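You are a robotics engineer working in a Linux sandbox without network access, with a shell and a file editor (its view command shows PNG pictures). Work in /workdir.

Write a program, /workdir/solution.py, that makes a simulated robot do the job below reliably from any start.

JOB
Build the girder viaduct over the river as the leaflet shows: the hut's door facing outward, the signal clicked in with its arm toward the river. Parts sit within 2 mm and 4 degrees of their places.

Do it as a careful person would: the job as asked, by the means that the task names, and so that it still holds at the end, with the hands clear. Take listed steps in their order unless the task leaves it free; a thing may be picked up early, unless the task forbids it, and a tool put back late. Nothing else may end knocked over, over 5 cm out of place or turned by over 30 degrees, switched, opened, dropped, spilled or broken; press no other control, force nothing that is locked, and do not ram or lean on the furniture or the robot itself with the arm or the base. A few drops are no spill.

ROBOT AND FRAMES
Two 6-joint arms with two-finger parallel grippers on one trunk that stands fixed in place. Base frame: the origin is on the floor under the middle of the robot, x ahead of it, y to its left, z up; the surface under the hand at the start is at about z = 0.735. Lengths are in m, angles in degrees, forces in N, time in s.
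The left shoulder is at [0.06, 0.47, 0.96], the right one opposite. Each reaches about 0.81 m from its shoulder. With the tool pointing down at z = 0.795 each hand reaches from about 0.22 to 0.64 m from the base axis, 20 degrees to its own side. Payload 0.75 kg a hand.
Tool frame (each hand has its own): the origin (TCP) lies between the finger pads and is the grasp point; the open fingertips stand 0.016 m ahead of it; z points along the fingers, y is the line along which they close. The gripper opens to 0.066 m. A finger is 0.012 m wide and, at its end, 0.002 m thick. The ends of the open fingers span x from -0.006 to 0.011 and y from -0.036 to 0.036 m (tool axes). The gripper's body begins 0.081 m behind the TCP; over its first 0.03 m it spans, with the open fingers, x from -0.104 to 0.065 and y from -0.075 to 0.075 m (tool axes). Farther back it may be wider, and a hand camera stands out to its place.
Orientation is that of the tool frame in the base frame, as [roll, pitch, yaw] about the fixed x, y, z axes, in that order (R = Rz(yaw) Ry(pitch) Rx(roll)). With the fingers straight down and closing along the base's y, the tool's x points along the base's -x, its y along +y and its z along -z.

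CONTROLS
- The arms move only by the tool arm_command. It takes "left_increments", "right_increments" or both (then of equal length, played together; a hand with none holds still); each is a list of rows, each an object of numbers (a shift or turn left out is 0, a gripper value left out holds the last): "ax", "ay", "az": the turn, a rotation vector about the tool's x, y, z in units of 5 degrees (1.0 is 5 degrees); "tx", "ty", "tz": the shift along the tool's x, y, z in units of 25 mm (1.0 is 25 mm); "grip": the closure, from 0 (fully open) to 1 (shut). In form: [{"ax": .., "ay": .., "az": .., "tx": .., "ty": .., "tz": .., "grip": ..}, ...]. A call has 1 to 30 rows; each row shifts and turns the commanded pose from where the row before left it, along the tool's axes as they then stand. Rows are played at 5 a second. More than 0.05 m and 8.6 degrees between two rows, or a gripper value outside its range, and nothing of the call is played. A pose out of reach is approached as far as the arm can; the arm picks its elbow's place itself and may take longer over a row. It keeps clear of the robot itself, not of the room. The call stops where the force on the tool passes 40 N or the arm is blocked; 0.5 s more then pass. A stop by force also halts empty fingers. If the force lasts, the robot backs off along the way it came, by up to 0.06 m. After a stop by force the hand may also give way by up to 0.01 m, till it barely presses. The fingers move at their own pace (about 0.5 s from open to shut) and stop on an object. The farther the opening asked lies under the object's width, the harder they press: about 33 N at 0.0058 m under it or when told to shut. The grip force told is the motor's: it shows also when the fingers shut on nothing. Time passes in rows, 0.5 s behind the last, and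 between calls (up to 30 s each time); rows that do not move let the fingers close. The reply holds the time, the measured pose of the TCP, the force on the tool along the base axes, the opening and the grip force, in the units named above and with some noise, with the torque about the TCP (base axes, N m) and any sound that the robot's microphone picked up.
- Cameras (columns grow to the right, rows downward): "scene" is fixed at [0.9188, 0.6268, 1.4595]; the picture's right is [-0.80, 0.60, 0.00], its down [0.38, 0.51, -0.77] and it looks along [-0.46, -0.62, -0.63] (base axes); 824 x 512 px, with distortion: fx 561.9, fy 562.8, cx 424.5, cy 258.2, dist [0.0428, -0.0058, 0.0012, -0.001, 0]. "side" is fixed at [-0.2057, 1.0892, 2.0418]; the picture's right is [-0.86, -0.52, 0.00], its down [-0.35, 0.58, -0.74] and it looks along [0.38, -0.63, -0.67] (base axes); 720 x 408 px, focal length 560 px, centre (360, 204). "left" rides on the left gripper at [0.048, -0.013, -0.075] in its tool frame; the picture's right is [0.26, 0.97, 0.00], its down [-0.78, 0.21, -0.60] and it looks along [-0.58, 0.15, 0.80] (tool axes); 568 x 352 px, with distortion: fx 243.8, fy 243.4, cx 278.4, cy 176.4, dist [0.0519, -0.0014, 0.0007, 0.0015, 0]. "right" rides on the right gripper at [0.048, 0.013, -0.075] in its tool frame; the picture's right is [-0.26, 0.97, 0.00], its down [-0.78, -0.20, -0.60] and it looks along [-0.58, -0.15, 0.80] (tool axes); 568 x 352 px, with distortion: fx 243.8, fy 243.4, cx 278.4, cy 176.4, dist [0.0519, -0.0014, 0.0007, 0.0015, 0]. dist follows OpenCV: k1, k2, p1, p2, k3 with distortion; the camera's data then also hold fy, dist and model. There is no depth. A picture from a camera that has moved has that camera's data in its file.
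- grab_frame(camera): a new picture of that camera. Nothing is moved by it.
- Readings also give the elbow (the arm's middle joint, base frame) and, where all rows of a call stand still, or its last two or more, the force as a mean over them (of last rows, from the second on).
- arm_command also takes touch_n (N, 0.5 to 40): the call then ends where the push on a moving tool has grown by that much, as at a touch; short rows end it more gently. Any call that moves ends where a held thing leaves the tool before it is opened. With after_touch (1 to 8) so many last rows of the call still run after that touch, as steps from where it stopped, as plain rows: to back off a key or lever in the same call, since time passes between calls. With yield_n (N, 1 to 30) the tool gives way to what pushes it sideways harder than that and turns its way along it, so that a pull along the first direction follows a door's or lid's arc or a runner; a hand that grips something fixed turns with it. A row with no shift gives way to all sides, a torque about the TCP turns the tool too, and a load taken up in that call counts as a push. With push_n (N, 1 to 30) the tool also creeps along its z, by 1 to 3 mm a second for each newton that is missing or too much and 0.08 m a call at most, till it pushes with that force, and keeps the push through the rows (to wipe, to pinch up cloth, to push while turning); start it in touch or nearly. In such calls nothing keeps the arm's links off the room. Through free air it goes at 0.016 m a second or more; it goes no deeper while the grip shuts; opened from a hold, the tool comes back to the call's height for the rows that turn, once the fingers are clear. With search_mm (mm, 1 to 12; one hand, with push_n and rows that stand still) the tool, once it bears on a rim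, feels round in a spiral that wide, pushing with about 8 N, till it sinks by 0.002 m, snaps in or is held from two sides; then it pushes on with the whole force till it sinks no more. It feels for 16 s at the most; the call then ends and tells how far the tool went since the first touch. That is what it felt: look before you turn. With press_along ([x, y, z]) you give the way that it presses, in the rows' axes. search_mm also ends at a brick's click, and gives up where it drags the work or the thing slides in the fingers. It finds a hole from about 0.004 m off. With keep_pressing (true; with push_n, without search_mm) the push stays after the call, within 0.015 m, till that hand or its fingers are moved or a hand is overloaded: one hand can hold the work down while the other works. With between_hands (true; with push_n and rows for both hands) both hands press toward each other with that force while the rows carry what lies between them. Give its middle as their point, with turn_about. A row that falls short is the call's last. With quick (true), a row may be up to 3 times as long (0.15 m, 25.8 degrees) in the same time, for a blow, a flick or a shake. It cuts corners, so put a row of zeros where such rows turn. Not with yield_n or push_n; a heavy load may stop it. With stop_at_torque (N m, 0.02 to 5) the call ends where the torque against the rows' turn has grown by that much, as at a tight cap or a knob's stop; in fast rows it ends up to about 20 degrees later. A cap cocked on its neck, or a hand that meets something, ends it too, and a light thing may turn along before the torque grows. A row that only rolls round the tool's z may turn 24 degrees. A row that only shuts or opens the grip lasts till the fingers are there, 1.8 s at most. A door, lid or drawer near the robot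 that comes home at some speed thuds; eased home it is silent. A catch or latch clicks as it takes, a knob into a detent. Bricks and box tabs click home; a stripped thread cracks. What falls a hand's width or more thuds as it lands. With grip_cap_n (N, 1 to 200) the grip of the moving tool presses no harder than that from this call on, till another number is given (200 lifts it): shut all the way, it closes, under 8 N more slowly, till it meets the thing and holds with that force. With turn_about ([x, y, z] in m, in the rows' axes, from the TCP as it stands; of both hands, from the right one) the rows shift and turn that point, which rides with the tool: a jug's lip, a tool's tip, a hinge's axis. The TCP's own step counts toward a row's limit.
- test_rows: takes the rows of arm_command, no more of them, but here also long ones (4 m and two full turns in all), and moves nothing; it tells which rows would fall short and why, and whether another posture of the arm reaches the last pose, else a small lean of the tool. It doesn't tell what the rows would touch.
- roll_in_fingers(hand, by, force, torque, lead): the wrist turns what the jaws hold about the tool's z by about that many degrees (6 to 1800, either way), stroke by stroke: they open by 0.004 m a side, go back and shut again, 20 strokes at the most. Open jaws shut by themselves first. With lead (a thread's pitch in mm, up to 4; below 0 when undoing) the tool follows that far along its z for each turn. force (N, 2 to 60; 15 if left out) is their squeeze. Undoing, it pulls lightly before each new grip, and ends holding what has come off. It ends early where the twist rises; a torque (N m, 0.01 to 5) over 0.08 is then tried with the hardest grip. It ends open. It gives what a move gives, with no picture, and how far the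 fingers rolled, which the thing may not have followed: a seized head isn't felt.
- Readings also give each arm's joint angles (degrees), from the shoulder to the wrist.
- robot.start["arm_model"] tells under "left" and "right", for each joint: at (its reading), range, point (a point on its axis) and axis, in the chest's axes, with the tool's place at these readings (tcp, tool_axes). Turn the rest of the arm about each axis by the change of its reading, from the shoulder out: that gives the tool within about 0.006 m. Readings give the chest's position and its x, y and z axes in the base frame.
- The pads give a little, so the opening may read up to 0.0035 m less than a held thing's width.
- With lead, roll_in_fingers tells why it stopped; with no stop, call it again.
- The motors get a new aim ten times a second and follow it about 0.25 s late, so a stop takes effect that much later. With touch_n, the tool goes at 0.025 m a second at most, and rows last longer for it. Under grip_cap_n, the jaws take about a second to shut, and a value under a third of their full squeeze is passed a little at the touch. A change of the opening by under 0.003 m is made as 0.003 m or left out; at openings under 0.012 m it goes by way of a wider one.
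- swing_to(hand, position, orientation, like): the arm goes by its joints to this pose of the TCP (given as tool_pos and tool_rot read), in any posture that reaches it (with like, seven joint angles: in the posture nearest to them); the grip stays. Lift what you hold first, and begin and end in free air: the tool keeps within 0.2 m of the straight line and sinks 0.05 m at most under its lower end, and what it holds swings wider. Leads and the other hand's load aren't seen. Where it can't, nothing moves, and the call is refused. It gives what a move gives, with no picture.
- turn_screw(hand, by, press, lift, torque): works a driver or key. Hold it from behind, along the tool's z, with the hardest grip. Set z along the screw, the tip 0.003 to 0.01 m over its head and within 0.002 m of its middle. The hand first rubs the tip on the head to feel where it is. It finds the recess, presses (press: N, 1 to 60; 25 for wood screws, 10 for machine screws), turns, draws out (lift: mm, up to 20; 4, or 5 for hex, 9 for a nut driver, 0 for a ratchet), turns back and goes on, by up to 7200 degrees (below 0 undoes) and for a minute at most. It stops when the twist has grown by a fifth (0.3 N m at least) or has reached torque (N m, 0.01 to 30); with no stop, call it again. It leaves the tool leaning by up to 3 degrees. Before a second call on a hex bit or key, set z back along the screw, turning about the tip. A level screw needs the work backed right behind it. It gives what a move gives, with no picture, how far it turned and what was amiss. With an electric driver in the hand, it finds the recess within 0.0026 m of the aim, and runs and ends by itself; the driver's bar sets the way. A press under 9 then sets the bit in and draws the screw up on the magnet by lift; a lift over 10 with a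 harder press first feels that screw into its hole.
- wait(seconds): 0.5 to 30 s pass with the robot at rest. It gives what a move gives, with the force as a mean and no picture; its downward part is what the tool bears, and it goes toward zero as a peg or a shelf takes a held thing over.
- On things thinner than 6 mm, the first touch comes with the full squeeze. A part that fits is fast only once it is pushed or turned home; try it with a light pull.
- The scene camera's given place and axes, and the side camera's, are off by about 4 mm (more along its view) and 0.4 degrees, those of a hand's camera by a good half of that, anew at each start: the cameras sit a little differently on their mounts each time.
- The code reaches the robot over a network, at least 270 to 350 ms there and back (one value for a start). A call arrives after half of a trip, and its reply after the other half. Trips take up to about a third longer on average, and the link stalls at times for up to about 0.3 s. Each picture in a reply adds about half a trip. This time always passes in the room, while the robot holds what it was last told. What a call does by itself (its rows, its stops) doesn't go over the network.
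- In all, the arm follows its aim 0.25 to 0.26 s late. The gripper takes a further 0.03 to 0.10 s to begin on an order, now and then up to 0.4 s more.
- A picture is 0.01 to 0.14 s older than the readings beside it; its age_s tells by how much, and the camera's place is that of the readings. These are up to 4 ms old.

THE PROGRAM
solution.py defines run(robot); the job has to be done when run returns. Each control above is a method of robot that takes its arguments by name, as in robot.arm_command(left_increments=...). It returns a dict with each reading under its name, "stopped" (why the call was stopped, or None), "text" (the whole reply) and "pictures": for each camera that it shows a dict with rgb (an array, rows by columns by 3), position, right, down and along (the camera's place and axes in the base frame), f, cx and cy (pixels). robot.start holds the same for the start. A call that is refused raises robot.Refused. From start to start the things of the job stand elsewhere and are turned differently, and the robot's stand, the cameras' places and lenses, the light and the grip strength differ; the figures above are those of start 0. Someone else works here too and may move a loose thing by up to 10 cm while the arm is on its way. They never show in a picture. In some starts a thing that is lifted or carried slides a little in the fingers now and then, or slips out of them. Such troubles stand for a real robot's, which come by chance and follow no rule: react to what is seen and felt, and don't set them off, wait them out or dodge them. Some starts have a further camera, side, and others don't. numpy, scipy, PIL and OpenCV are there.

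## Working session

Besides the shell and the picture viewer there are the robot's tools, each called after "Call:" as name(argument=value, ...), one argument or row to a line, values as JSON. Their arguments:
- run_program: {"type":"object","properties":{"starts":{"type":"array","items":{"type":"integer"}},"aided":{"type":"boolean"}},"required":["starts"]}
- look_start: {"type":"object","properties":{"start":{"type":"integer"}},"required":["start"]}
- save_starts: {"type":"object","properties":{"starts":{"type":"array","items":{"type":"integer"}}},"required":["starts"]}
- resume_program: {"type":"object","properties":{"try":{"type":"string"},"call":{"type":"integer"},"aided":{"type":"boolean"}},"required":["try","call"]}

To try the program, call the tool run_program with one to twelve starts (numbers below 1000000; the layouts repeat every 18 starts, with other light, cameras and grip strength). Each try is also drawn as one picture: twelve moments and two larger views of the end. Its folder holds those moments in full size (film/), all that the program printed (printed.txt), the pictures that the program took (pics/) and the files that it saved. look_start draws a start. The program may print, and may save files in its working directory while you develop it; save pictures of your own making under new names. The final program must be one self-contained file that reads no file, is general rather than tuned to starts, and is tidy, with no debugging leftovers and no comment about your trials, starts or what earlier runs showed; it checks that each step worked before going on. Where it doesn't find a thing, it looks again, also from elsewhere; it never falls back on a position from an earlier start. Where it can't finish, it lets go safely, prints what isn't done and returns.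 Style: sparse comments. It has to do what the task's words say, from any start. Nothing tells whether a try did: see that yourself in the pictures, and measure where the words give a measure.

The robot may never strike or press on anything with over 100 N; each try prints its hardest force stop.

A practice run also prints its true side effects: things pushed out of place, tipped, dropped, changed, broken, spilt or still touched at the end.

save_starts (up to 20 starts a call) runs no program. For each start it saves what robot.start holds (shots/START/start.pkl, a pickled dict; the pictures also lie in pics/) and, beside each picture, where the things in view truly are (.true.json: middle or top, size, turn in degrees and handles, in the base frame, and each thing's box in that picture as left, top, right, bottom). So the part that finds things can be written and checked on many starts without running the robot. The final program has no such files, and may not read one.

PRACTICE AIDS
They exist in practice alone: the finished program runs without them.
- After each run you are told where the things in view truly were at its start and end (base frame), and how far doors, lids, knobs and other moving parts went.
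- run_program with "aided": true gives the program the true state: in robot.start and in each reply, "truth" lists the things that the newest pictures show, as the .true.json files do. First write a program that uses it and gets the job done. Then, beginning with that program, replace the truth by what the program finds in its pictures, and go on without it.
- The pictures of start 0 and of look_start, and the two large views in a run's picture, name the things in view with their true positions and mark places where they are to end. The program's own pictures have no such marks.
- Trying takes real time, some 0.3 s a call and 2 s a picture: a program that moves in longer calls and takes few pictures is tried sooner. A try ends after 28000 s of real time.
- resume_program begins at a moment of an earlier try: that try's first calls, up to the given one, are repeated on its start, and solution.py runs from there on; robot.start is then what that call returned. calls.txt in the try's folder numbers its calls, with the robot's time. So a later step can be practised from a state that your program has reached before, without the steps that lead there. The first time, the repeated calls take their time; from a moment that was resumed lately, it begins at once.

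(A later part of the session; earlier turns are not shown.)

```bash
cd /workdir && cat src/i_rig.py src/k_plan.py
```

```text
# ---------------------------------------------------------------- moving and looking

ROW = ("tx", "ty", "tz", "ax", "ay", "az")
PARKED = np.array([0, -25, 100, 0, 80, 0]) * DEG


class Trouble(Exception):
    """A step could not be done as planned."""


def eased(count):
    return (1 - np.cos(np.pi * np.arange(1, count + 1) / count)) / 2


def pace(a, b):
    """Rows needed between two postures at a moderate speed."""
    T = forward(a + (b - a) * np.linspace(0, 1, 5)[:, None])
    length = np.linalg.norm(np.diff(T[:, :3, 3], axis=0), axis=1).max()
    angle = np.linalg.norm(logm(np.swapaxes(T[:-1, :3, :3], 1, 2) @ T[1:, :3, :3]), axis=1).max()
    return int(max(4 * length / 18, 4 * angle / (4 * DEG), np.abs(b - a).max() / (6 * DEG))) + 2


def joined(postures):
    return np.concatenate([a + (b - a) * eased(pace(a, b))[:, None] for a, b in zip(postures, postures[1:])])


class Rig:
    """Drives the arms and takes the pictures, keeping the world's estimate up to date."""

    def __init__(self, robot):
        self.robot, self.world = robot, World(robot.start)
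        self.arms = self.world.arms
        self.lenses = {hand: View(robot.start["pictures"][hand]) for hand in HANDS}
        self.spotter, self.snapped = None, False
        self.clock = 0
        self.clutter = self.fixtures = np.full(CELLS, TABLE, np.float32)
        self.fixtures[:int(170 / CELL)] = 850  # the robot's own stand
        for arm in self.arms.values():
            stamp(self.fixtures, COLUMN, frame(None, arm.shoulder))

    def other(self, arm):
        return self.arms[HANDS[arm.hand == "left"]]

    def terrain(self, without=(), extra=()):
        return Terrain(self.clutter, self.world.still_life(without) + list(extra))

    def read(self, reply):
        self.world.read(reply)
        self.clock = reply.get("clock", self.clock)
        heard = str(reply.get("heard"))
        self.snapped = (self.snapped or "snap" in heard or "click" in heard) and "pop" not in heard
        LOG("HEARD", reply["heard"]) if reply.get("heard") else None  #dev
        for arm in self.arms.values():
            if arm.held and arm.width < arm.gripped / 2:
                kind = arm.held.kind
                self.world.lose(arm.held)
                raise Trouble("the %s slipped out of the %s hand" % (kind, arm.hand))

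    def command(self, arm, aims, grip=None):
        """Plays these joint aims, one to a row."""
        for first in range(0, len(aims), 30):
            poses = forward(np.r_[[arm.aim], aims[first:first + 30]])
            rows = [dict(zip(ROW, np.r_[D[:3, 3] / 25, logm(D[:3, :3]) / (5 * DEG)].tolist()))
                    for D in inv(poses[:-1]) @ poses[1:]]
            if grip is not None:
                rows[0]["grip"] = float(np.clip(1 - grip / OPEN, 0, 1))
            try:
                reply = self.robot.arm_command(**{arm.hand + "_increments": rows})
            except self.robot.Refused as refusal:
                raise Trouble("the %s arm refuses: %s" % (arm.hand, refusal))
            why = reply["stopped"] or ("out of reach" if "out of reach" in reply["text"] else None)
            LOG("STOP", arm.hand, why, reply["text"].split("\n")[-1][:150]) if why else None  #dev
            try:
                self.read(reply)
            finally:
                arm.aim, arm.arrival = aims[first:first + 30][-1], arm.joints
                if why:
                    arm.aim, arm.drag = arm.joints, -SAG / STICTION
            if why:
                self.world.jolt()
                raise Trouble("the %s arm stopped: %s" % (arm.hand, why))

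    def aims_for(self, arm, postures):
        """Aims that lead through these postures, making up for the friction of each joint that turns back."""
        if arm.free:
            arm.aim = arm.arrival + SAG + STICTION * arm.drag
        aims, arm.free = [], True
        for step, q in zip(np.diff(np.r_[[arm.joints], postures], axis=0), postures):
            arm.drag = np.clip(arm.drag + np.clip(step / (0.03 * DEG), -1, 1), -1, 1)
            aims.append(q + SAG + STICTION * arm.drag)
        return np.array(aims)

    def follow(self, arm, postures, grip=None):
        self.command(arm, self.aims_for(arm, postures), grip)

    def blocked(self, arm, postures, terrain, shape, extra):
        """For each posture, whether the arm comes nearer to something than the margins, raised by extra, allow."""
        _, fore, _, tool = arm.frames(postures)
        extra = np.broadcast_to(extra, len(postures))[:, None]
        bad = terrain.room(tool, shape[0], shape[1] + extra) < 0
        axis = np.linspace(0, FORE, 6)[:, None] * (1, 0, 0)
        bad |= terrain.room(fore, axis, np.full(6, 5)) < 0
        if arm.held:  # keep it over the table, in case it should fall
            bad |= (apply(inv(self.world.board.pose), tool[:, :3, 3])[:, 1] < -205) & (extra[:, 0] > 2)
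        other = self.other(arm)
        theirs = other.solids() + ([(other.held.model, other.held.pose)] if other.held else [])
        theirs = np.concatenate([apply(T, model.solids) for model, T in theirs])
        theirs = np.r_[theirs, theirs - other.dip * UP] if other.dip else theirs
        mine = np.concatenate([apply(tool, shape[0][::5]), apply(fore, axis)], 1)
        near = ((mine > theirs.min((0, 1)) - 70) & (mine < theirs.max((0, 1)) + 70)).all(2)
        slack = np.full(near.shape, -1e9)
        slack[near] = depth_in(theirs, mine[near])
        slack[:, -6:] += 35
        return bad | (slack.max(1) > -3 - 9 * extra[:, 0])

    def route(self, arm, goal, terrain, shape):
        """The postures of a short way to the goal that keeps well clear of things, and more closely near its ends."""
        ends = arm.pose(np.array([arm.joints, goal]))

        def clear(a, b, most):
            q = a + (b - a) * np.linspace(0, 1, 3 * pace(a, b))[:, None]
            away = np.linalg.norm(arm.pose(q)[:, None, :3, 3] - ends[:, :3, 3], axis=2).min(1)
            extra = np.minimum(np.searchsorted((14, 30, 55), away), most)
            return not self.blocked(arm, q[away > 5], terrain, shape, extra[away > 5]).any()

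        def exits(q, T, most):
            inward = unit((arm.base.local[:3, 3] - T[:3, 3]) * (1, 1, 0))
            moves = [h * UP + d * inward - b * T[:3, 2] for h in (0, 25, 55, 100, 160, 240)
                     for d, b in ((0, 0), (0, 45), (70, 0), (160, 0))][1:]
            postures = np.clip(arm.solve(np.array([shifted(T, m) for m in moves])), LOWEST, HIGHEST)
            return [q] + [p for p in postures if clear(q, p, most)]

        for most in (3, 2, 1, 0):
            if clear(arm.joints, goal, most):
                return [arm.joints, goal]
            pairs = list(itertools.product(exits(arm.joints, ends[0], most), exits(goal, ends[1], most)))
            ways = np.array([(arm.joints, a, b, goal) for a, b in pairs])
            lengths = np.linalg.norm(np.diff(arm.pose(ways)[..., :3, 3], axis=1), axis=2).sum(1)
            for way in ways[np.argsort(lengths)]:
                if clear(way[1], way[2], most):
                    return [q for k, q in enumerate(way) if k == 0 or (q != way[k - 1]).any()]
        return None

    def back_off(self, arm, distance):
        T = arm.pose()
        way = distance * (UP if arm.held else unit(0.3 * UP - T[:3, 2]))
        postures = arm.solve(np.array([shifted(T, way * t) for t in eased(2 + int(distance / 5))]))
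        self.follow(arm, np.clip(postures, np.minimum(LOWEST, arm.joints), np.maximum(HIGHEST, arm.joints)))

    def travel(self, arm, goal, terrain=None, grip=None):
        terrain = terrain or self.terrain()
        shape = probe(arm.hand, arm.width if grip is None else grip, arm.held and (arm.held.kind, arm.held.local))
        way = self.route(arm, goal, terrain, shape)
        if not way and self.blocked(arm, arm.joints[None], terrain, shape, 1)[0]:
            self.back_off(arm, 35)
            way = self.route(arm, goal, terrain, shape)
        if not way:
            raise Trouble("no free way for the %s arm" % arm.hand)
        self.follow(arm, joined(way), grip)

    def park(self, arm):
        if arm is self.spotter:
            self.spotter = None
        if np.abs(arm.joints - PARKED).max() > 8 * DEG:
            self.travel(arm, PARKED)

    def picture(self, camera):
        self.read(self.robot.wait(seconds=0.5))
        return View(self.robot.grab_frame(camera=camera)["pictures"][camera])

    def look(self, camera, focus=None):
        view = self.picture(camera)
        before = inv(focus.arm.pose() if focus.arm else self.world.river.pose) @ focus.pose if focus else None  #dev
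        view.camera, view.share = camera, self.world.observe(view, camera, focus)
        LOG("look", camera, view.share, *((focus.kind, focus.support, "moved", degs(offset(before, inv(focus.arm.pose() if focus.arm else self.world.river.pose) @ focus.pose))) if focus else ()), [(b.kind, round(float(b.support), 2)) for b in self.world.parts if b.local is not None and b.support is not None and b.support < 0.42] or "")  #dev
        SHOW(self.world, view)  #dev
        if focus:
            focus.eyes = [view.pose[:3, 3]] + focus.eyes[:2]
        view.arms = self.world.moving(camera)
        view.joints = self.arms[camera].joints if camera in HANDS else None
        return view

    def restate(self, view):
        """Brings an older picture's pose up to what is now known of its camera and arm."""
        camera, old = self.world.cameras[view.camera], view.pose
        view.pose = camera.arm.pose(view.joints) @ camera.local if camera.arm else camera.pose
        if camera.arm:
            view.arms = [(model, view.pose @ inv(old) @ T) for model, T in view.arms]

    def viewpoints(self, arm, focus, distance, elevations, terrain, extra=3):
        """Free postures in which the hand's camera has the focus in the half of its picture that the fingers leave clear."""
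        turn, dip, spin = np.array(list(itertools.product(range(0, 360, 20), elevations, range(0, 360, 30)))).T * DEG
        R = rot(2, turn) @ rot(1, np.pi / 2 + dip) @ rot(2, spin)
        q = arm.solve(frame(R @ rot(0, -15 * DEG), focus - distance * R[:, :, 2]) @ inv(arm.camera.local))
        q = q[(leeway(q) > 4 * DEG) & (np.abs(q[:, 3]) < 100 * DEG)]
        return q[~self.blocked(arm, q, terrain, probe(arm.hand, arm.width), extra)] if len(q) else q

    def sightlines(self, arm, postures, points):
        """For each posture and point: pixels to the millimetre, zero if out of sight, and the direction of the look."""
        cameras = arm.pose(postures) @ arm.camera.local
        local = apply(inv(cameras), points)
        x, y = np.moveaxis(local[..., :2] / np.maximum(local[..., 2:], 1), -1, 0)
        shown = (np.abs(x) < 1) & (np.abs(y) < 0.62) & ((y < -0.08) | (np.abs(x) > 0.62))
        lines = points - cameras[:, None, :3, 3]
        return shown * 244 / np.linalg.norm(lines, axis=2), unit(lines)

    def vantages(self, arm, body, terrain):
        """Postures for a look at this part, each with the doubt that would be left after it."""
        world, view = self.world, self.lenses[arm.hand]
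        focus = apply(body.pose, body.model.middle[None] * (1, 1, 0.6))[0]
        postures = np.concatenate([self.viewpoints(arm, focus, distance, (20, 35, 55), terrain) for distance in (150, 210, 280)])
        A = world.relative(body, world.river)
        known = np.linalg.inv(4 * A @ world.P @ A.T + spread(0.1, 0.1) * (1 if body.step is None else 100))
        earlier = unit(np.reshape(body.eyes, (-1, 3)) - focus)
        scenery, options = world.still_life() + world.moving(arm.hand), []
        for q in postures[world.rng.permutation(len(postures))[:50]]:
            view.pose = arm.pose(q) @ arm.camera.local
            edges = Edges(Stage(view, scenery), body.model, body.pose)
            if edges.contrast.sum() > 2 * ENOUGH:
                J = edges.jacobian
                left = np.linalg.inv(known + J.T @ (J * edges.precision(0.7 * edges.contrast, 0.8)[:, None]))
                stale = np.exp((earlier @ unit(view.pose[:3, 3] - focus) - 1) / 0.1).sum()
                options.append((np.diag(left) @ (1, 1, 1, 900, 900, 900) * (1 + stale + 0.05 * np.abs(q - arm.joints).sum()), arm, q))
        return options

    def go_and_see(self, arms, body):
        """Takes one of these hands to where it sees this part well; gives that arm, if any can."""
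        terrain = self.terrain()
        options = [option for arm in arms for option in self.vantages(arm, body, terrain)]
        for _, arm, q in sorted(options, key=lambda option: option[0])[:4]:
            if self.route(arm, q, terrain, probe(arm.hand, arm.width)):
                self.travel(arm, q, terrain)
                return arm
        return None


# ---------------------------------------------------------------- planning

RUN_UP = 36.0
GAPS = (7.0, 4.0)  # between an open finger and the part
PASS = 9.0  # the cost of a change of hands
GRASPS = {}


def backed(T, distance):
    return shifted(T, -distance * T[..., :3, 2])


def leaned(T, pivots, angle):
    """These tool poses, tipped sideways about these points."""
    R = expm(unit(np.cross(UP, T[:, :3, 1])) * angle)
    return frame(R, pivots - (R @ pivots[..., None])[..., 0]) @ T


def gripper_solids(hand, width):
    return np.concatenate([FINGERS[s].solids + (0, s * width / 2, 0) for s in SIDES] + [PALMS[hand].solids])


def overlap(kind, G, opening):
    """How deep a gripper in these poses on a part reaches into it."""
    bulk = MODELS[kind].solids[np.ptp(MODELS[kind].solids, axis=1).min(1) > 1.4]
    tips = np.concatenate([FINGER_STUDS[s][0][::2] + (0, s * opening / 2, 0) for s in SIDES])
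    marks = PART_STUDS[kind][::1 + len(PART_STUDS[kind]) // 130]
    return np.maximum(depth_in(bulk, apply(G, tips)).max(1), depth_in(gripper_solids("left", opening), apply(inv(G), marks)).max(1))


def grasps(kind):
    """Poses of the tool on a part that hold it and can be backed out of, with their widths and costs."""
    if kind not in GRASPS:
        centre, found = FILLING[kind].mean(0), []
        for axis, width, points in HOLDS[kind]:
            angle, k = np.array(list(itertools.product(range(0, 360, 10), range(len(points))))).T
            R = np.roll(np.eye(3), axis - 1, 0) @ rot(1, angle * DEG)
            R, pinch = np.r_[R, R @ rot(2, np.pi)], np.array(points, float)[np.tile(k, 2)]
            G = frame(R, pinch - R @ PINCH)
            for back, opening, depth in ((0, width, 1.3), (12, width + 8, -1), (24, width + 8, -1)):
                free = overlap(kind, backed(G, back), opening) < depth
                G, pinch = G[free], pinch[free]
            lever = np.linalg.norm((pinch - centre) * (1, 1, 0.3), axis=1)
            found.append((G, np.full(len(G), width), (lever / 22) ** 2 + (width > 50)))
        GRASPS[kind] = [np.concatenate(column) for column in zip(*found)]
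    return GRASPS[kind]


def strain(arm, T):
    """The cost of taking these tool poses, by how near the joints come to their limits."""
    q = arm.solve(T)
    room = leeway(q) / DEG
    return np.where(room > 0, 3 * np.maximum(1 - room / 18, 0) ** 2 + 2 * np.maximum(5 - room, 0) + (q[..., 3] / 1.5) ** 2, np.inf)


def access(arm, T, widths, terrain):
    """The cost of reaching into these tool poses and of lifting from them, and the gap that the open fingers can have."""
    cost = np.max([strain(arm, U) for U in (T, backed(T, RUN_UP), shifted(T, RUN_UP * UP))], 0)
    gap = np.full(len(T), GAPS[0])
    for width in np.unique(widths):
        k = np.nonzero(np.isfinite(cost) & (widths == width))[0]
        shut = terrain.room(T[k], *probe(arm.hand, width)) > 0
        cost[k[~shut]], k = np.inf, k[shut]

        def free(k, spare, extra):
            points, levels = probe(arm.hand, width + 2 * spare)
            ok = np.ones(len(k), bool)
            for back, more in ((0, 0), (0.4 * RUN_UP, 0), (RUN_UP, 1)):
                ok[ok] = terrain.room(backed(T[k[ok]], back), points, levels + np.where(levels, extra, 0) + more) > 0
            return ok

        tight = k[~free(k, GAPS[0], 0)]
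        gap[tight] = GAPS[1]
        cost[tight] += np.where(free(tight, GAPS[1], 0), 4, np.inf)
        k = np.setdiff1d(k, tight)
        for extra, price in ((1, 2), (2, 0.7)):
            ok = free(k, GAPS[0], extra)
            cost[k[~ok]] += price
            k = k[ok]
    return cost, gap


class Reach:
    """For each grasp the best way in which an arm can bring it to a part at this pose, leaning sideways if it has to."""

    def __init__(self, arm, kind, pose, poses, widths, terrain, picking):
        straight = pose @ poses
        self.cost, self.gaps = access(arm, straight, widths, terrain)
        pivots = apply(straight, PINCH[None])[:, 0] if picking else np.tile(pose[:3, 3], (len(poses), 1))
        self.tools = straight.copy()
        leans = (6, 12, 19, 26) if picking else (4, 8, 12, 16) if "girder" in kind else (3, 6)
        for lean in np.outer(leans, SIDES).ravel():
            price = abs(lean) * (0.4 if picking or "girder" in kind else 1)
            k = np.nonzero(self.cost > price + 2)[0]
            if not len(k):
                break
            T = leaned(straight[k], pivots[k], lean * DEG)
            cost, gaps = access(arm, T, widths[k], terrain)
            for i in np.nonzero(cost + price < self.cost[k])[0]:
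                fingers = inv(pose) @ np.array([backed(T[i], back) for back in (0, 12)])
                if not picking or overlap(kind, fingers, min(widths[k[i]] + 2 * gaps[i], OPEN)).max() < -2:
                    self.cost[k[i]], self.gaps[k[i]], self.tools[k[i]] = cost[i] + price, gaps[i], T[i]


class Plan:
    """The cheapest way to take a part from where it is to one of some goals, passing it from hand to hand as often as needed."""

    def __init__(self, rig, body, goals, terrain, passes=3):
        self.rig, self.body, self.terrain, self.air = rig, body, terrain, None
        self.poses, self.widths, self.costs = grasps(body.kind)
        if body.arm:
            self.poses, self.widths = np.r_[self.poses, [inv(body.local)]], np.r_[self.widths, body.arm.gripped]
            self.costs = np.r_[self.costs, 0]
        self.picks, self.ends, layer = {}, {}, {}
        for arm in rig.arms.values():
            if body.arm:
                cost = np.r_[np.full(len(self.costs) - 1, np.inf), 0 if arm is body.arm else np.inf]
            else:
                self.picks[arm] = Reach(arm, body.kind, body.pose, self.poses, self.widths, terrain, True)
                cost = self.picks[arm].cost + 0.3 * self.costs + self.grudge(arm, "take")
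            layer[arm] = cost, [[(arm, k, None)] for k in range(len(cost))]
        self.cost, self.legs = np.inf, []
        for count in range(passes + 1):
            for arm, (so_far, legs) in layer.items():
                k = np.nonzero(so_far < self.cost)[0]
                for goal in goals if len(k) else ():
                    end = Reach(arm, body.kind, goal, self.poses[k], self.widths[k], terrain, False)
                    total = so_far[k] + end.cost + (self.costs + 40 * (self.widths < 6) + self.grudge(arm, "set"))[k]
                    i = total.argmin()
                    if total[i] < self.cost:
                        self.cost, self.legs, self.gap = total[i], legs[k[i]], end.gaps[i]
                        self.goal, self.end = goal, end.tools[i] @ inv(self.poses[k[i]])
            if self.cost < PASS * (count + 1) + 3 or count == passes:
                break
            layer = {rig.other(arm): self.passed(arm, *state) for arm, state in layer.items()}

    def grudge(self, arm, deed):
        """A cost for grasps like those with which this deed has failed before."""
        failed = [G for a, d, G in self.body.failures if a is arm and d == deed]
        return sum((7 * (np.abs((self.poses - G)[:, :3] * (1, 1, 1, 0.03)).max((1, 2)) < 0.25) for G in failed), 0 * self.costs)

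    def meetings(self):
        """Poses of the part between the two shoulders, over the mat, at which it could change hands."""
        front = self.rig.world.board.pose[0, 3] - 150
        places = [(x, y, MAT + z) for x, y, z in ((front, 0, 100), (front, -90, 120), (front, 90, 120), (front - 20, 0, 170))]
        R = Rotation.random(1200, random_state=1).as_matrix()
        air = frame(R, np.tile(places, (300, 1)) - R @ self.body.model.middle)
        return air[self.terrain.room(air, PART_STUDS[self.body.kind], np.array(4)) > 0]

    def aloft(self, arm, k):
        """For each meeting and each of these grasps, the cost of holding the part there."""
        cost = np.zeros((len(self.air), len(k)), np.float32)
        bulk = PALMS[arm.hand].solids.reshape(-1, 3)
        for n in np.array_split(np.arange(len(self.air)), 1 + len(k) // 40):
            T = self.air[n, None] @ self.poses[k]
            own = np.maximum(strain(arm, T), strain(arm, backed(T, RUN_UP))) + 0.01 * (self.air[n, None, 2, 3] - MAT)
            ok = np.isfinite(own)
            own[ok] += np.where(self.terrain.room(backed(T[ok], 15), bulk, np.array(4)) > 0, 0, np.inf)
            cost[n] = own
        return cost

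    def passed(self, giver, so_far, legs):
        """The cost of each grasp of the other hand after one more pass, and the legs that lead to it."""
        taker = self.rig.other(giver)
        best, ways = np.full(len(so_far), np.inf), [None] * len(so_far)
        sources = []
        for k in np.argsort(so_far)[:min(600, np.isfinite(so_far).sum())]:
            apart = np.abs((self.poses[sources] - self.poses[k])[:, :3] * (1, 1, 1, 0.03)).max((1, 2), initial=0)
            if len(sources) < 70 and (apart > 0.25).all():
                sources.append(k)
        if not sources:
            return best, ways
        takes = np.arange(len(grasps(self.body.kind)[0]))
        if self.air is None:
            self.air = self.meetings()
            self.holding = {arm: self.aloft(arm, np.arange(len(self.poses))) for arm in (giver, taker)}
        fee = PASS + 0.3 * self.costs[takes] + self.grudge(taker, "pass")[takes]
        for k in sources:
            both = self.holding[taker][:, takes] + self.holding[giver][:, k, None]
            total = so_far[k] + fee + both.min(0, initial=np.inf)
            n = np.nonzero((total < best[takes]) & (self.poses[takes, :3, 2] @ self.poses[k, :3, 2] < 0.4))[0]
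            apart = self.apart(giver, k, n)
            total[n] += np.where(apart > 5, 0.3 * np.maximum(14 - apart, 0), np.inf)
            for i in n[total[n] < best[n]]:
                best[i], ways[i] = total[i], legs[k] + [(taker, i, self.air[both[:, i].argmin()])]
        return best, ways

    def apart(self, giver, k, takes):
        """The least distance between the grippers when a part goes from one of these grasps to the others."""
        least = np.full(len(takes), 99.0)
        for width in np.unique(self.widths[takes]):
            for giving, taking in ((0, 2 * GAPS[0]), (2 * GAPS[0], 0)):
                n = np.nonzero((self.widths[takes] == width) & (least > 5))[0]
                points = apply(inv(self.poses[k]) @ self.poses[takes[n]], probe(self.rig.other(giver).hand, width + taking)[0][::4])
                solids = gripper_solids(giver.hand, self.widths[k] + giving)
                near = ((points > solids.min((0, 1)) - 15) & (points < solids.max((0, 1)) + 15)).all(2)
                distance = np.full(near.shape, 99.0)
                distance[near] = -depth_in(solids, points[near])
                least[n] = np.minimum(least[n], distance.min(1))
        return least
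```

```bash
cd /workdir && cat src/d_parts.py src/h_space.py src/f_arm.py
```

```text
# ---------------------------------------------------------------- the kit

MAT, TABLE = 744.0, 735.0
SIDES = (-1, 1)
GAUGE = 14  # girders, slots and pin holes lie this far from the middle line
POCKETS = {  # middle, rim height and size, in the river scene's frame
    "hut": ((-158, -47, 36), (30.5, 20.5)), "near abutment": ((-158, 0, 36), (38.5, 52.5)),
    "tall pier": ((-62, 0, 10), (22.5, 46.5)), "low pier": ((62, 0, 26), (22.5, 46.5)),
    "signal": ((158, -47, 36), (14.5, 14.5)), "far abutment": ((158, 0, 36), (38.5, 52.5)),
}
POCKET_DEPTH = 6
HOLDER = (-240, -65, 0)  # the signal's, on the board


def river_scene():
    profile = [(-186, 36), (-128, 36), (-92, 10), (14, 10), (42, 26), (90, 26), (128, 36), (186, 36)]
    pieces = [(box(372, 124, (0, 4)), "black")]
    for (x0, z0), (x1, z1) in zip(profile, profile[1:]):
        skin, y = "water" if z0 == z1 == 10 else "grass", -62
        for (u, v, _), (length, width) in POCKETS.values():
            if x0 < u < x1:
                xs, ys = about(u, length), about(v, width)
                pieces += [(box((x0, x1), (y, ys[0]), (4, z0)), skin), (box((x0, xs[0]), ys, (4, z0)), skin),
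                           (box((xs[1], x1), ys, (4, z0)), skin),
                           (box(xs, ys, (3, z0 - POCKET_DEPTH + 0.1)), "mud" if skin == "water" else "plaster")]
                y = ys[1]
        rest = box((x0, x1), (y, 62), (4, z0))
        rest[5::2, 2] = z1
        pieces.append((rest, skin))
    for x, y, z, r in ((-166, 52, 36, 6.5), (-112, 50, 24, 6), (-120, -47, 30, 5), (30, -50, 19, 5.5),
                       (108, 52, 31, 7), (150, 50, 36, 6.5)):
        pieces.append((loft(about(x, 2.2 * r), about(y, 2.2 * r), z - 3, about(x, 1.3 * r), about(y, 1.3 * r), z + 1.5 * r),
                       "bush", False))
    return pieces


def rim(x, y, length, width, height):
    return [piece for s in SIDES for piece in (
        (box(about(x, length + 7), about(y + s * (width / 2 + 1.75), 3.5), (0, height)), "wood"),
        (box(about(x + s * (length / 2 + 1.75), 3.5), about(y, width), (0, height)), "wood"))]


def baseboard():
    """The mat with its holders and cleats, in the river scene's frame."""
    pieces = [(box(760, (-205, 315), (TABLE - MAT, -1)), "wood"), (box(752, (-201, 311), (-1, 0)), "mat")]
    for x, length in ((-140, 87), (0, 122), (140, 87)):
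        pieces += rim(x, -160, length + 2.4, 10.4, 4) + rim(x, -112, length + 2.4, 10.4, 4)
    for s in SIDES:
        pieces += [(box(224, about(s * 66.5, 8), (0, 5)), "wood"), (box(about(s * 190.5, 8), 68, (0, 5)), "wood")]
    return pieces + rim(*HOLDER[:2], 16.4, 16.4, 6)


def leaflet():
    return [(loft(420, (116, 119), 0, 420, (281, 284), 246), "card"),
            (loft(330, (119, 290), 0, 330, (281, 290), 240), "card")]


def pier(height):
    seat = height - 6
    pieces = [(box(21.8, 45.8, (0, 9)), "stone"), (loft(20.6, 44.6, 9, 18.4, 42.4, seat - 5), "stone"),
              (box(28, 52, (seat - 5, seat)), "cap"), (box(28, 19, (seat, height)), "cap")]
    for s in SIDES:
        pieces += [(box(28, (s * 18.5, s * 26), (seat, height)), "cap"),
                   (box(1.2, about(s * GAUGE, 9), (seat, height - 1)), "cap")]
    return pieces


def abutment():
    """Its step faces along x."""
    pieces = [(box(38, 52, (0, 40)), "stone"), (box((-19, 7), 52, (40, 66)), "stone"), (box((7, 19), 19, (40, 46)), "stone")]
    for s in SIDES:
        pieces += [(box((7, 19), (s * 18.5, s * 26), (40, 46)), "stone"), (box((-19, 7), (s * 21, s * 26), (66, 72)), "cap"),
                   (box(about(4 * s - 6, 3), 30, (66, 67.3)), "sleeper"),
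                   (box((-19, 7), about(s * 8.75, 1), (67.3, 69.5)), "rail", False)]
    return pieces


def girder(length, paint):
    return [(solid, paint) for solid in (
        loft(length - 2.2, 5.8, 0, length, 8, 1.2), box(length, 8, (1.2, 2.2)), box(length, 7.6, (2.2, 18.8)),
        box(length, 8, (18.8, 20)), box(2.8, 2.8, (20, 26)))]


def deck(length, sleepers):
    pieces = [(box(length, 40, (0, 6)), "ballast")]
    for s in SIDES:
        pieces += [(box(length, (s * 20, s * 22), (0, 12)), "iron"), (box(4.8, about(s * GAUGE, 4.8), (-0.05, 6.05)), "black"),
                   (box(length, about(s * 8.75, 1), (7.2, 9.5)), "rail", False)]
    return pieces + [(box(about(8.0 * (k - (sleepers - 1) / 2), 3), 30, (6, 7.2)), "sleeper") for k in range(sleepers)]


def hut():
    """Its door faces along -y."""
    return [(box(30, 20, (0, 30)), "brick"), (loft(32, 22, 30, 32, 0.05, 38), "slate"),
            (box(about(10, 4), about(3, 4), (33, 43)), "brick"), (box((-11, -2), (-10.3, -10), (6, 27.5)), "door"),
            (box((2.7, 12.3), (-10.3, -10), (15, 26.4)), "white"), (box((3.9, 11.1), (-10.4, -10), (16.2, 25.2)), "slate", False)]


def signal():
    """Its arm points along -x."""
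    return [(box(14, 14, (0, 26)), "black"), (loft(5, 5, 26, 3.6, 3.6, 108), "white"),
            (loft(3.2, 3.2, 108, 0.2, 0.2, 118), "black"), (box((-22.3, 7), (-3.5, -2), (96, 102)), "red"),
            (box((-18.2, -15), (-3.6, -1.9), (95.9, 102.1)), "white")]


def finger(side):
    """One finger of a shut gripper, in the tool's frame."""
    def section(z):
        t = (16 - z) / 58
        return -1.6 - 21.6 * t, 8.4 + 11.6 * t, (side * 6.24 * t, side * (3.5 + 17 * t))

    tip, fork, waist, root = (section(z) for z in (16, -6, -42, -54))
    solids = [loft(fork[:2], fork[2], -6, tip[:2], tip[2], 16),
              loft((waist[0], -13.7), waist[2], -42, (fork[0], 3.1), fork[2], -6),
              loft((10, waist[1]), waist[2], -42, (3.1, fork[1]), fork[2], -6),
              loft((root[0], -19), root[2], -54, (waist[0], -13.7), waist[2], -42),
              loft((15, 29), (side * 6, side * 25), -50, (10, 21.5), (side * 5.5, side * 21.5), -41),
              box((19, 29), (side * 6.5, side * 25.5), (-58, -50)), box((-28, 22), (side * 7, side * 26), (-81, -54))]
    return [(solid, "finger", k < 3) for k, solid in enumerate(solids)]


def palm(side):
    """The gripper behind its fingers, in the tool's frame: rail, motor, camera and camera bracket."""
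    return [(solid, "finger", False) for solid in (
        box((-28, 22), 152, (-105, -81)), box((-26, 26), 50, (-222, -105)),
        box((43, 66), about(-13 * side, 24), (-97, -69)), loft((-98, -26), 46, -150, (-105, -66), 46, -94))]


def link(length, thickness):
    return Model([(box((-25, length + 25), thickness, thickness), "finger", False)])


MODELS = {kind: Model(pieces) for kind, pieces in {
    "river scene": river_scene(), "tall pier": pier(72), "low pier": pier(56), "abutment": abutment(),
    "long girder": girder(122, "red"), "short girder": girder(87, "blue"), "long deck": deck(123, 14),
    "short deck": deck(87, 10), "hut": hut(), "signal": signal()}.items()}
MODELS.update(board=Model(baseboard(), 3), leaflet=Model(leaflet(), 5))
KIT = {"tall pier": 1, "low pier": 1, "abutment": 2, "long girder": 2, "short girder": 4, "long deck": 1,
       "short deck": 2, "hut": 1, "signal": 1}
TWINS = {kind: frame(rot(2, [0] if kind in ("abutment", "hut", "signal") else [0, np.pi])) for kind in KIT}
HOLDS = {  # the axis along which the fingers close, the width there, and the points to pinch
    "abutment": [(1, 52, [(-6, 0, 56), (-6, 0, 44), (-8, 0, 30), (8, 0, 33), (0, 0, 16)]),
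                 (0, 26, [(-6, y, 56) for y in (-13, 0, 13)]), (0, 38, [(0, y, z) for y in (-15, 15) for z in (16, 30)])],
    "hut": [(0, 30, [(0, 0, 21), (0, 0, 10)]), (1, 20, [(x, 0, z) for x in (-7, 0, 7) for z in (10, 21)])],
    "signal": [(axis, width, [(0, 0, z) for z in zs]) for axis in (0, 1) for width, zs in ((14, [17]), (4.5, [40, 60, 82]))],
}
for name, top in (("tall pier", 72), ("low pier", 56)):
    HOLDS[name] = [(0, 28, [(0, 0, top - 7)]), (1, 52, [(0, 0, top - 6.5)]), (1, 43.8, [(0, 0, 18)]),
                   (0, 19.5, [(0, y, z) for y in (-11, 11) for z in (18, top - 26)])]
for name, xs in (("long", (-50, -36, -24, -12, 0, 12, 24, 36, 50)), ("short", (-33, -22, -11, 0, 11, 22, 33))):
    HOLDS[name + " girder"] = [(1, 8, [(x, 0, 11) for x in xs]), (2, 20, [(x, 0, 10) for x in xs if abs(x) > 20])]
    HOLDS[name + " deck"] = [(1, 44, [(x, 0, 5.5) for x in xs])]
LEAFLET = [(kind, frame(rot(2, turn * DEG), place)) for kind, place, turn in [
    ("tall pier", (-62, 0, 4), 0), ("low pier", (62, 0, 20), 0), ("abutment", (-158, 0, 30), 0), ("abutment", (158, 0, 30), 180),
    *[("long girder", (0, v, 70), 0) for v in (GAUGE, -GAUGE)],
    *[("short girder", (u, v, 70), 0) for u in (-106.8, 106.8) for v in (GAUGE, -GAUGE)],
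    ("long deck", (0, 0, 90), 0), ("short deck", (-106.8, 0, 90), 0), ("short deck", (106.8, 0, 90), 0),
    ("hut", (-158, -47, 30), 0), ("signal", (158, -47, 30), 0)]]
BEARERS = {4: (0, 1), 5: (0, 1), 6: (0, 2), 7: (0, 2), 8: (1, 3), 9: (1, 3), 10: (4, 5), 11: (6, 7), 12: (8, 9)}  # by step
FINGERS = {s: Model(finger(s)) for s in SIDES}
PALMS = {"left": Model(palm(1)), "right": Model(palm(-1))}
UPPER_ARM, FOREARM = link(306, 70), link(300, 56)
COLUMN = Model([(box(150, 150, (-130, 40)), "finger", False)])


def filling(model):
    points = np.random.default_rng(0).uniform(model.low, model.high, (6000, 3))
    return points[model.inside(points) >= 0]


def resting_poses(kind):
    """The ways in which a part can lie, upright first, each with its centre over the origin and its angle of tipping."""
    centre = FILLING[kind].mean(0)
    corners = MODELS[kind].solids[MODELS[kind].material != MATERIALS.index("black") if "deck" in kind else ...].reshape(-1, 3)
    rests, downs = [], []
    for down in sorted(ConvexHull(corners).equations[:, :3], key=lambda n: n[2]):
        R = Rotation.align_vectors([-UP], [down])[0].as_matrix()
        points = (corners - centre) @ R.T
        height = -points[:, 2].min()
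        sole = ConvexHull(points[points[:, 2] < 0.05 - height, :2], qhull_options="QJ")
        tipping = np.arctan2(-sole.equations[:, 2].max(), height)
        if tipping > 3 * DEG and all(down @ known < 0.99 for known in downs):
            downs += list(TWINS[kind][:, :3, :3] @ down)
            rests.append((frame(R, height * UP - R @ centre), tipping))
    return rests


FILLING = {kind: filling(MODELS[kind]) for kind in KIT}
RESTS = {kind: resting_poses(kind) for kind in KIT}


# ---------------------------------------------------------------- free space

CELL, CORNER, CELLS = 1.5, np.array([0.0, -900.0]), (732, 1200)
MARGINS = np.array([1.5, 3, 6, 12, 24, 48])
HEADROOM = np.array([0.8, 2, 5, 10, 20, 40])


def studs(solids, spacing):
    """Points on the faces of these solids, about so far apart."""
    points = []
    for v in solids:
        sizes = [np.linalg.norm(v[EDGES[k:k + 4, 0]] - v[EDGES[k:k + 4, 1]], axis=1).max() for k in (0, 4, 8)]
        t = np.array(list(itertools.product(*(np.linspace(0, 1, int(size / spacing) + 2) for size in sizes))))
        t = t[(t % 1 == 0).any(1)]
        points.append(np.where(CORNERS, t[:, None], 1 - t[:, None]).prod(2) @ v)
    points = np.concatenate(points)
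    return points[np.unique(np.round(points / (0.4 * spacing)), axis=0, return_index=True)[1]]


def depth_in(solids, points):
    """How deep each point lies in these solids; outside, at most minus its distance."""
    normals, offsets = planes_of(solids)
    flat = points.reshape(-1, 3)
    depth = np.full(len(flat), -1e9)
    for n, d in zip(normals, offsets):
        depth = np.maximum(depth, (d - flat @ n.T).min(1))
    return depth.reshape(points.shape[:-1])


FINGER_STUDS = {s: (studs(FINGERS[s].solids[:1], 5), studs(FINGERS[s].solids[1:], 11)) for s in SIDES}
PALM_STUDS = {hand: studs(PALMS[hand].solids, 17) for hand in HANDS}
PART_STUDS = {kind: studs(MODELS[kind].solids, 8) for kind in KIT}


def probe(hand, width, load=None):
    """Points of a gripper and of its load in the tool's frame, and the number of the margin that each needs."""
    groups = [(points + (0, s * width / 2, 0), level) for s in SIDES for level, points in enumerate(FINGER_STUDS[s])]
    groups.append((PALM_STUDS[hand], 2))
    if load is not None:
        groups.append((apply(load[1], PART_STUDS[load[0]]), 0))
    return np.concatenate([g[0] for g in groups]), np.concatenate([np.full(len(g[0]), g[1]) for g in groups])


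def stamp(height, model, T):
    normals = model.normals @ T[:3, :3].T
    for corners, n, d in zip(apply(T, model.solids), normals, model.offsets + normals @ T[:3, 3]):
        low = np.clip((corners.min(0)[:2] - CORNER) / CELL - 1, 0, CELLS).astype(int)
        high = np.clip((corners.max(0)[:2] - CORNER) / CELL + 2, 0, CELLS).astype(int)
        x, y = (CORNER[k] + CELL * (np.arange(low[k], high[k]) + 0.5) for k in (0, 1))
        up = np.where(np.abs(n[:, 2]) < 1e-3, 1e-3, n[:, 2])
        d = d + 0.5 * (1 - np.abs(up))
        z = ((d[:, None] - n[:, :1] * x)[:, :, None] - (n[:, 1:2] * y)[:, None]) / up[:, None, None]
        top = np.minimum(z[up > 0].min(0), corners[:, 2].max())
        patch = height[low[0]:high[0], low[1]:high[1]]
        np.maximum(patch, np.where(top >= z[up < 0].max(0), top, 0), out=patch)


class Terrain:
    """The height of all that is on the table, widened by each of the margins."""

    def __init__(self, ground, posed):
        height = ground.copy()
        for model, T in posed:
            stamp(height, model, T)
        self.bare, layers = height, []
        for grow in np.diff(np.r_[0, MARGINS]) / CELL:
            shape = (cv2.MORPH_ELLIPSE, (int(2 * grow) + 1,) * 2) if grow < 5 else (cv2.MORPH_RECT, (int(1.8 * grow) | 1,) * 2)
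            layers.append(cv2.dilate(layers[-1] if layers else height, cv2.getStructuringElement(*shape)))
        self.layers = np.array(layers)

    @staticmethod
    def cells(points):
        return tuple(np.clip((points[..., k] - CORNER[k]) / CELL, 0, CELLS[k] - 1).astype(int) for k in (0, 1))

    def room(self, poses, points, levels):
        """How far these points could sink at each pose before one of them comes within its margin of something."""
        levels = np.minimum(levels, len(MARGINS) - 1)
        points = apply(np.float32(poses), np.float32(points))
        return (points[..., 2] - HEADROOM[levels] - self.layers[(levels, *self.cells(points))]).min(-1)


# ---------------------------------------------------------------- arms

ELBOW, FORE, REACH = np.array([60.0, 0.0, 300.0]), 300.0, 199.7  # shoulder to elbow, to wrist, to the TCP
UPPER = np.linalg.norm(ELBOW)
KINK = np.arctan2(ELBOW[0], ELBOW[2])
LOWEST = np.array([-100, -60, 14, -150, 15, -171]) * DEG  # clear of the stops and of the singular postures
HIGHEST = np.array([100, 68.5, 152, 150, 122, 171]) * DEG
OPEN = 66.0
PINCH = np.array([3.4, 0, 15.0])  # where the fingers bear on a part, in the tool's frame
STICTION = np.array([0.15, 0.7, 0.3, 0.3, 0.3, 0.3]) * DEG  # how far a joint trails its command
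SAG = np.array([0, -0.35, 0, 0, 0, 0]) * DEG
STIFFNESS = np.array([60, 260, 160, 25, 85, 25]) * 1000  # N mm to the radian


def chain(q):
    """Frames of the upper arm, the forearm, the wrist and the tool, seen from the shoulder."""
    upper = rot(2, q[..., 0]) @ rot(1, q[..., 1])
    fore = upper @ rot(1, q[..., 2] - np.pi / 2)
    wrist = fore @ rot(0, q[..., 3])
    tool = wrist @ rot(1, q[..., 4]) @ rot(0, q[..., 5]) @ rot(1, np.pi / 2)
    elbow = upper @ ELBOW
    centre = elbow + FORE * fore[..., 0]
    return (frame(upper @ rot(1, KINK - np.pi / 2)), frame(fore, elbow), frame(wrist, centre),
            frame(tool, centre + REACH * tool[..., 2]))


def forward(q):
    return chain(q)[3]


def inverse(T):
    """Joint angles for tool poses seen from the shoulder; beyond its reach the elbow comes out straight."""
    w = T[..., :3, 3] - REACH * T[..., :3, 2]
    d = np.clip(np.linalg.norm(w, axis=-1), 20, UPPER + FORE - 1e-6)
    waist = np.arctan2(w[..., 1], w[..., 0])
    lean = np.arctan2(np.hypot(w[..., 0], w[..., 1]), w[..., 2])
    shoulder = lean - np.arccos((UPPER ** 2 + d * d - FORE ** 2) / (2 * UPPER * d)) - KINK
    elbow = np.pi + KINK - np.arccos((UPPER ** 2 + FORE ** 2 - d * d) / (2 * UPPER * FORE))
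    M = np.swapaxes(rot(2, waist) @ rot(1, shoulder + elbow - np.pi / 2), -1, -2) @ T[..., :3, :3] @ rot(1, -np.pi / 2)
    return np.stack([waist, shoulder, elbow, np.arctan2(M[..., 1, 0], -M[..., 2, 0]),
                     np.arccos(np.clip(M[..., 0, 0], -1, 1)), np.arctan2(M[..., 0, 1], M[..., 0, 2])], -1)


def leeway(q):
    """How far the joints are from the ends of their useful ranges; the elbow counts from 12 degrees short of straight."""
    low = np.maximum(LOWEST, [-9, -9, KINK + 12 * DEG, -9, -9, -9])
    return np.minimum(q - low, HIGHEST - q).min(-1)


class Rigid:
    """An estimated pose: in the base frame, or in the tool frame of the arm that carries it."""

    def __init__(self, local=None, arm=None):
        self.local, self.arm, self.slot = local, arm, None

    @property
    def pose(self):
        return self.arm.pose() @ self.local if self.arm else self.local


class Arm:
    """What an arm's motors read, what they were told, and how the true arm differs from that."""

    def __init__(self, hand, start):
        self.hand = hand
        self.shoulder = 1000 * (np.array(start["chest position"]) + start["arm_model"][hand]["point"][1])
        self.base = Rigid(frame(None, self.shoulder))
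        self.bias, self.slack = np.zeros((2, 6))
        self.slot = self.held = self.gripped = None
        self.free = True  # not pressed off its aim by a touch
        self.dip = 0  # how far it is about to go down, which the other arm has to allow for
        self.read(start)
        self.aim = self.arrival = self.joints  # arrival: as the last move ended, before the joints crept on
        self.drag = np.zeros(6)  # the friction that each joint has taken up, from -1 to 1
        self.camera = Rigid(inv(self.pose()) @ given_pose(start["pictures"][hand]), self)

    def read(self, reply):
        R = Rotation.from_euler("xyz", reply[self.hand + "_tool_rot"], degrees=True).as_matrix()
        self.joints = inverse(frame(R, 1000 * np.array(reply[self.hand + "_tool_pos"]) - self.shoulder))
        self.width = 1000 * reply[self.hand + "_width"]

    def frames(self, q=None):
        return [self.base.local @ T for T in chain((self.joints if q is None else q) + self.bias + self.slack)]

    def pose(self, q=None):
        return self.frames(q)[3]

    def solve(self, T):
        return inverse(inv(self.base.local) @ T) - self.bias - self.slack

    def jacobian(self):
        upper, fore, wrist, tool = self.frames()
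        axes = np.array([self.base.local[:3, 2], upper[:3, 1], fore[:3, 1], fore[:3, 0], wrist[:3, 1], tool[:3, 2]])
        pivots = np.array([T[:3, 3] for T in (upper, upper, fore, wrist, wrist, wrist)])
        return np.r_[np.cross(axes, tool[:3, 3] - pivots).T, axes.T]

    def solids(self, own_view=False):
        upper, fore, _, tool = self.frames()
        posed = [(FINGERS[s], tool @ frame(None, (0, s * self.width / 2, 0))) for s in SIDES]
        return posed if own_view else posed + [(PALMS[self.hand], tool), (FOREARM, fore), (UPPER_ARM, upper)]
```

```bash
cd /workdir && cat dev/pk.py dev/ov.py dev/jt.py dev/hooks.py; ls runs/024_start29 | head -30; python dev/pk.py 024_start29 140 200 | head -80
```

```text
import sys,re
# pk.py run a b : one line per peck
d,a,b=sys.argv[1],int(sys.argv[2]),int(sys.argv[3]); line=''
for l in open('/workdir/runs/%s/log.txt'%d):
    p=l.split(None,3)
    if len(p)<4 or not p[0].isdigit() or not a<=int(p[0])<=b: continue
    t=p[3].strip(); w=t.split()
    if w[0]=='top':
        if 'P[' in line or 'L[' in line: print(line); line=''
        line+=' %s T[%s]'%(p[0],' '.join(w[4:7]))
    elif w[0]=='proud': line+=' P[%s| %s]'%(w[1],' '.join(w[2:]))
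    elif w[0] in('8.5',): line+=' L[%s]'%' '.join(w[1:3])
    elif w[0]=='2.5': line+=' (%s)'%' '.join(w[1:4])
    elif w[0]=='look' or w[0][0].isdigit(): pass
    else:
        if line: print(line); line=''
        print(p[0],t[:150])
print(line)
import sys,cv2,numpy as np
# ov.py run x0,y0,x1,y1 scale cols n...
d=sys.argv[1]; x0,y0,x1,y1=map(int,sys.argv[2].split(',')); s=float(sys.argv[3]); cols=int(sys.argv[4]); ims=[]
for n in sys.argv[5:]:
    im=cv2.imread('/workdir/runs/%s/o%04d.jpg'%(d,int(n)))[y0:y1,x0:x1]; im=cv2.resize(im,None,fx=s,fy=s,interpolation=cv2.INTER_AREA if s<1 else cv2.INTER_CUBIC)
    cv2.putText(im,n,(4,16),0,.55,(0,255,255),1); ims.append(im)
while len(ims)%cols: ims.append(0*ims[0])
cv2.imwrite('/tmp/v.png',np.vstack([np.hstack(ims[i:i+cols]) for i in range(0,len(ims),cols)]))
exec(open('/workdir/dev/lib.py').read())
# jt.py run hand a b : commanded vs measured joints
run,hand,a,b=sys.argv[1],sys.argv[2],int(sys.argv[3]),int(sys.argv[4])
st,T=pickle.load(open(D+f'runs/{run}/tape.pkl','rb'))[:2]
arm=Arm(hand,st); cmd=forward(arm.joints); prev=arm.joints; pc=arm.joints
for i,(n,k,r) in enumerate(T[:b],1):
    if n=='grab_frame': continue
    arm.read(r)
    if n=='arm_command' and hand+'_increments' in k:
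        rows=k[hand+'_increments']
        for row in rows:
            d=np.array([row.get(x,0) for x in ROW]); cmd=cmd@frame(Rotation.from_rotvec(d[3:]*5*DEG).as_matrix(),d[:3]*25)
        if r['stopped'] or 'out of reach' in r['text']: cmd=forward(arm.joints)
        q=inverse(cmd)
        if i>=a: print(i,len(rows),'q',np.round(arm.joints/DEG).astype(int),'dcmd',(q-pc)/DEG,'dq',(arm.joints-prev)/DEG,'lag',(q-arm.joints)/DEG,'z %.1f'%forward(arm.joints)[2,3], r['stopped'] or '')
        pc=q; prev=arm.joints

import pickle, time, traceback, io, copy
np.set_printoptions(suppress=True, precision=1, linewidth=200)
FITS = []; SPENT = {}
TAPE, RECS, T0 = [], [], [time.time(), 0.0]
def degs(d): return " ".join("%.1f" % x for x in np.r_[d[:3], d[3:] / DEG])
def DESC(p):
    out = ['%s w%.0f c%s' % (a.hand[0], p.widths[k], np.round(apply(p.poses[k], PINCH[None])[0]).astype(int).tolist()) for a, k, _ in p.legs]
    if p.legs:
        a, k, _ = p.legs[-1]; T = p.end @ p.poses[k]
        out.append('lean %.0f tilt %.0f lee %.0f gap %.0f' % (np.linalg.norm(offset(p.end, p.goal)[3:]) / DEG, np.arccos(-T[2, 2]) / DEG, leeway(a.solve(T)) / DEG, p.gap))
    return ' > '.join(out) + ' cost %.1f' % p.cost
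def LOG(*a):
    with open("log.txt", "a") as f:
        print("%4d %5.0f %4.0f" % (len(TAPE), T0[1], time.time() - T0[0]), *[round(float(x), 2) if isinstance(x, (float, np.floating)) else x for x in a], file=f)
def REC(*a): RECS.append(copy.deepcopy(a))
class Pk(pickle.Pickler):
    def persistent_id(self, o):
        if isinstance(o, Model):
            for k, m in list(MODELS.items()) + [(("F", s), m) for s, m in FINGERS.items()] + [(("P", s), m) for s, m in PALMS.items()] + [(("U", 0), UPPER_ARM), (("L", 0), FOREARM)]:
                if m is o: return ("model", k)
        if isinstance(o, type) and globals().get(o.__name__) is o and o.__module__ == Model.__module__: return ("class", o.__name__)
        if isinstance(o, Proxy): return ("none", 0)
    def reducer_override(self, o):
        if isinstance(o, View):
            d = dict(o.__dict__, distances=None, maps={}); d["rgb"] = o.rgb.astype(np.float16)
            return (object.__new__, (View,), d)
        return NotImplemented
def DUMP(name, o):
    with open(name + ".pkl", "wb") as f: Pk(f).dump(o)
    LOG("dumped", name)
class Proxy:
    def __init__(s, robot): s._r = robot; s.start = robot.start; s.Refused = robot.Refused
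    def __getattr__(s, name):
        f = getattr(s._r, name)
        def call(**k):
            if time.time() - T0[0] > LIMIT[0]: raise SystemError("dev time limit")
            t = time.time(); r = f(**k); t = time.time() - t; T0[1] = r.get("clock", T0[1])
            with open("tape.bin", "ab") as o: pickle.dump((name, k, r, t), o)
            TAPE.append((name, k, {a: b for a, b in r.items() if a != "pictures"})); SPENT[name] = SPENT.get(name, 0) + t; return r
        return call
class Unpk(pickle.Unpickler):
    def persistent_load(self, p):
        if p[0] == "none": return None
        if p[0] == "class": return globals()[p[1]]
        k = p[1]
        return MODELS[k] if isinstance(k, str) else {"F": FINGERS, "P": PALMS, "U": [UPPER_ARM], "L": [FOREARM]}[k[0]][k[1]]
def LOAD(f, robot):
    rig = Unpk(open("/workdir/runs/" + f + ".pkl", "rb")).load(); rig.robot = robot
    for v in getattr(rig, "lenses", {}).values(): v.rgb = v.rgb.astype(np.float32)
    if not hasattr(rig, "lenses"):
        st = pickle.load(open("/workdir/shots/%d/start.pkl" % (int(f.split("/")[0].split("start")[1]) % 18), "rb"))
        rig.lenses = {h: View(st["pictures"][h]) for h in HANDS}; rig.spotter, rig.snapped, rig.clock, rig.fixtures = None, False, 0, rig.clutter
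        for a in rig.arms.values(): a.dip = 0
        for b in rig.world.parts: b.unwanted, b.excused = False, 0
    return rig
def wrapped(inner):
    def run(robot):
        T0[0] = time.time(); TAPE.clear(); RECS.clear()
        try: inner(Proxy(robot))
        except Exception:
            LOG(traceback.format_exc()); print(traceback.format_exc()[-350:])
        finally:
            LOG("end, MB", __import__("resource").getrusage(0).ru_maxrss // 1024, "cpu", time.process_time(), {k: int(v) for k, v in SPENT.items()}); pickle.dump((robot.start, TAPE), open("tape.pkl", "wb")); pickle.dump(RECS, open("recs.pkl", "wb"))
    return run
def SHOW(w, v):
    im = (255 * (cv2.resize(v.rgb, None, fx=2, fy=2, interpolation=cv2.INTER_CUBIC).clip(0, 255) / 255) ** .75).astype(np.uint8)
    for _, e, _ in w.sight(v, v.camera, w.bodies()):
        for q, c in zip(e.pixel, e.measure(2.5).match(np.zeros(len(e)), .8)[0]):
            cv2.circle(im, tuple(((q + .5) * 8 - 2).astype(int)), 4, (255, 0, 255) if c > .4 else (0, 255, 255), -1, cv2.LINE_AA, 2)
    cv2.imwrite("o%04d.jpg" % len(TAPE), im[..., ::-1], [1, 88])
def TRUE(w, body):
    T = [t for t in TAPE[-1][2].get("truth", []) if t["name"].split()[-1] == body.kind.split()[-1]]
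    c = apply(body.pose, body.model.middle[None])[0]
    if T:
        t = min(T, key=lambda t: np.linalg.norm(np.array(t["centre"]) * 1000 - c))
        LOG("   true", t["centre"], t["yaw"], t["tilt"], "est", c, np.arctan2(body.pose[1, 0], body.pose[0, 0]) / DEG, np.arccos(min(1, body.pose[2, 2])) / DEG)

import fcntl, ctypes, gc
def gated(inner):
    def search(self, centre=None, *a):
        f = None
        while f is None and centre is None:
            for k in range(3):
                g = open("/tmp/gate%d" % k, "w")
                try: fcntl.flock(g, fcntl.LOCK_EX | fcntl.LOCK_NB); f = g; break
                except OSError: g.close()
            else: __import__("select").select([], [], [], 2)
        try: return inner(self, centre, *a)
        finally:
            FITS[:] = []; gc.collect(); ctypes.CDLL("libc.so.6").malloc_trim(0)
            if f: f.close()
    return search
Builder.search = gated(Builder.search)
LIMIT = [6000]
calls.txt
clutter.png
film
film.png
log.txt
o0004.jpg
o0007.jpg
o0010.jpg
o0013.jpg
o0017.jpg
o0021.jpg
o0025.jpg
o0029.jpg
o0034.jpg
o0037.jpg
o0040.jpg
o0044.jpg
o0047.jpg
o0050.jpg
o0054.jpg
o0057.jpg
o0065.jpg
o0069.jpg
o0077.jpg
o0080.jpg
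o0084.jpg
o0089.jpg
o0097.jpg
o0101.jpg
o0109.jpg
141 shut 51.4 52.0 [ 1.2 -0.5 -0.7] 49.0
147 PLAN [2] abutment  l w51 c[-8, 0, 31] > lean 0 tilt 61 lee 10 gap 7 cost 3.1
 152 T[0.1 -0.1 -0.1] L[-0.4 0.2] (1.1 -0.4 8.3)
 160 T[-0.1 0.1 0.1] L[-0.1 0.7] (1.2 1.3 8.5)
 168 T[-0.0 0.1 0.0] L[-0.8 -0.3] (1.6 0.5 7.9)
 177 T[0.0 -1.3 0.2] 178 T[0.1 0.1 -0.2] L[0.6 -0.2] (2.2 1.2 7.9)
 186 T[0.2 -0.2 0.2] L[0.9 1.0] (1.6 -0.3 8.3)
 194 T[-0.3 -0.3 -0.2] L[0.2 0.4] (1.4 0.7 8.3)
```

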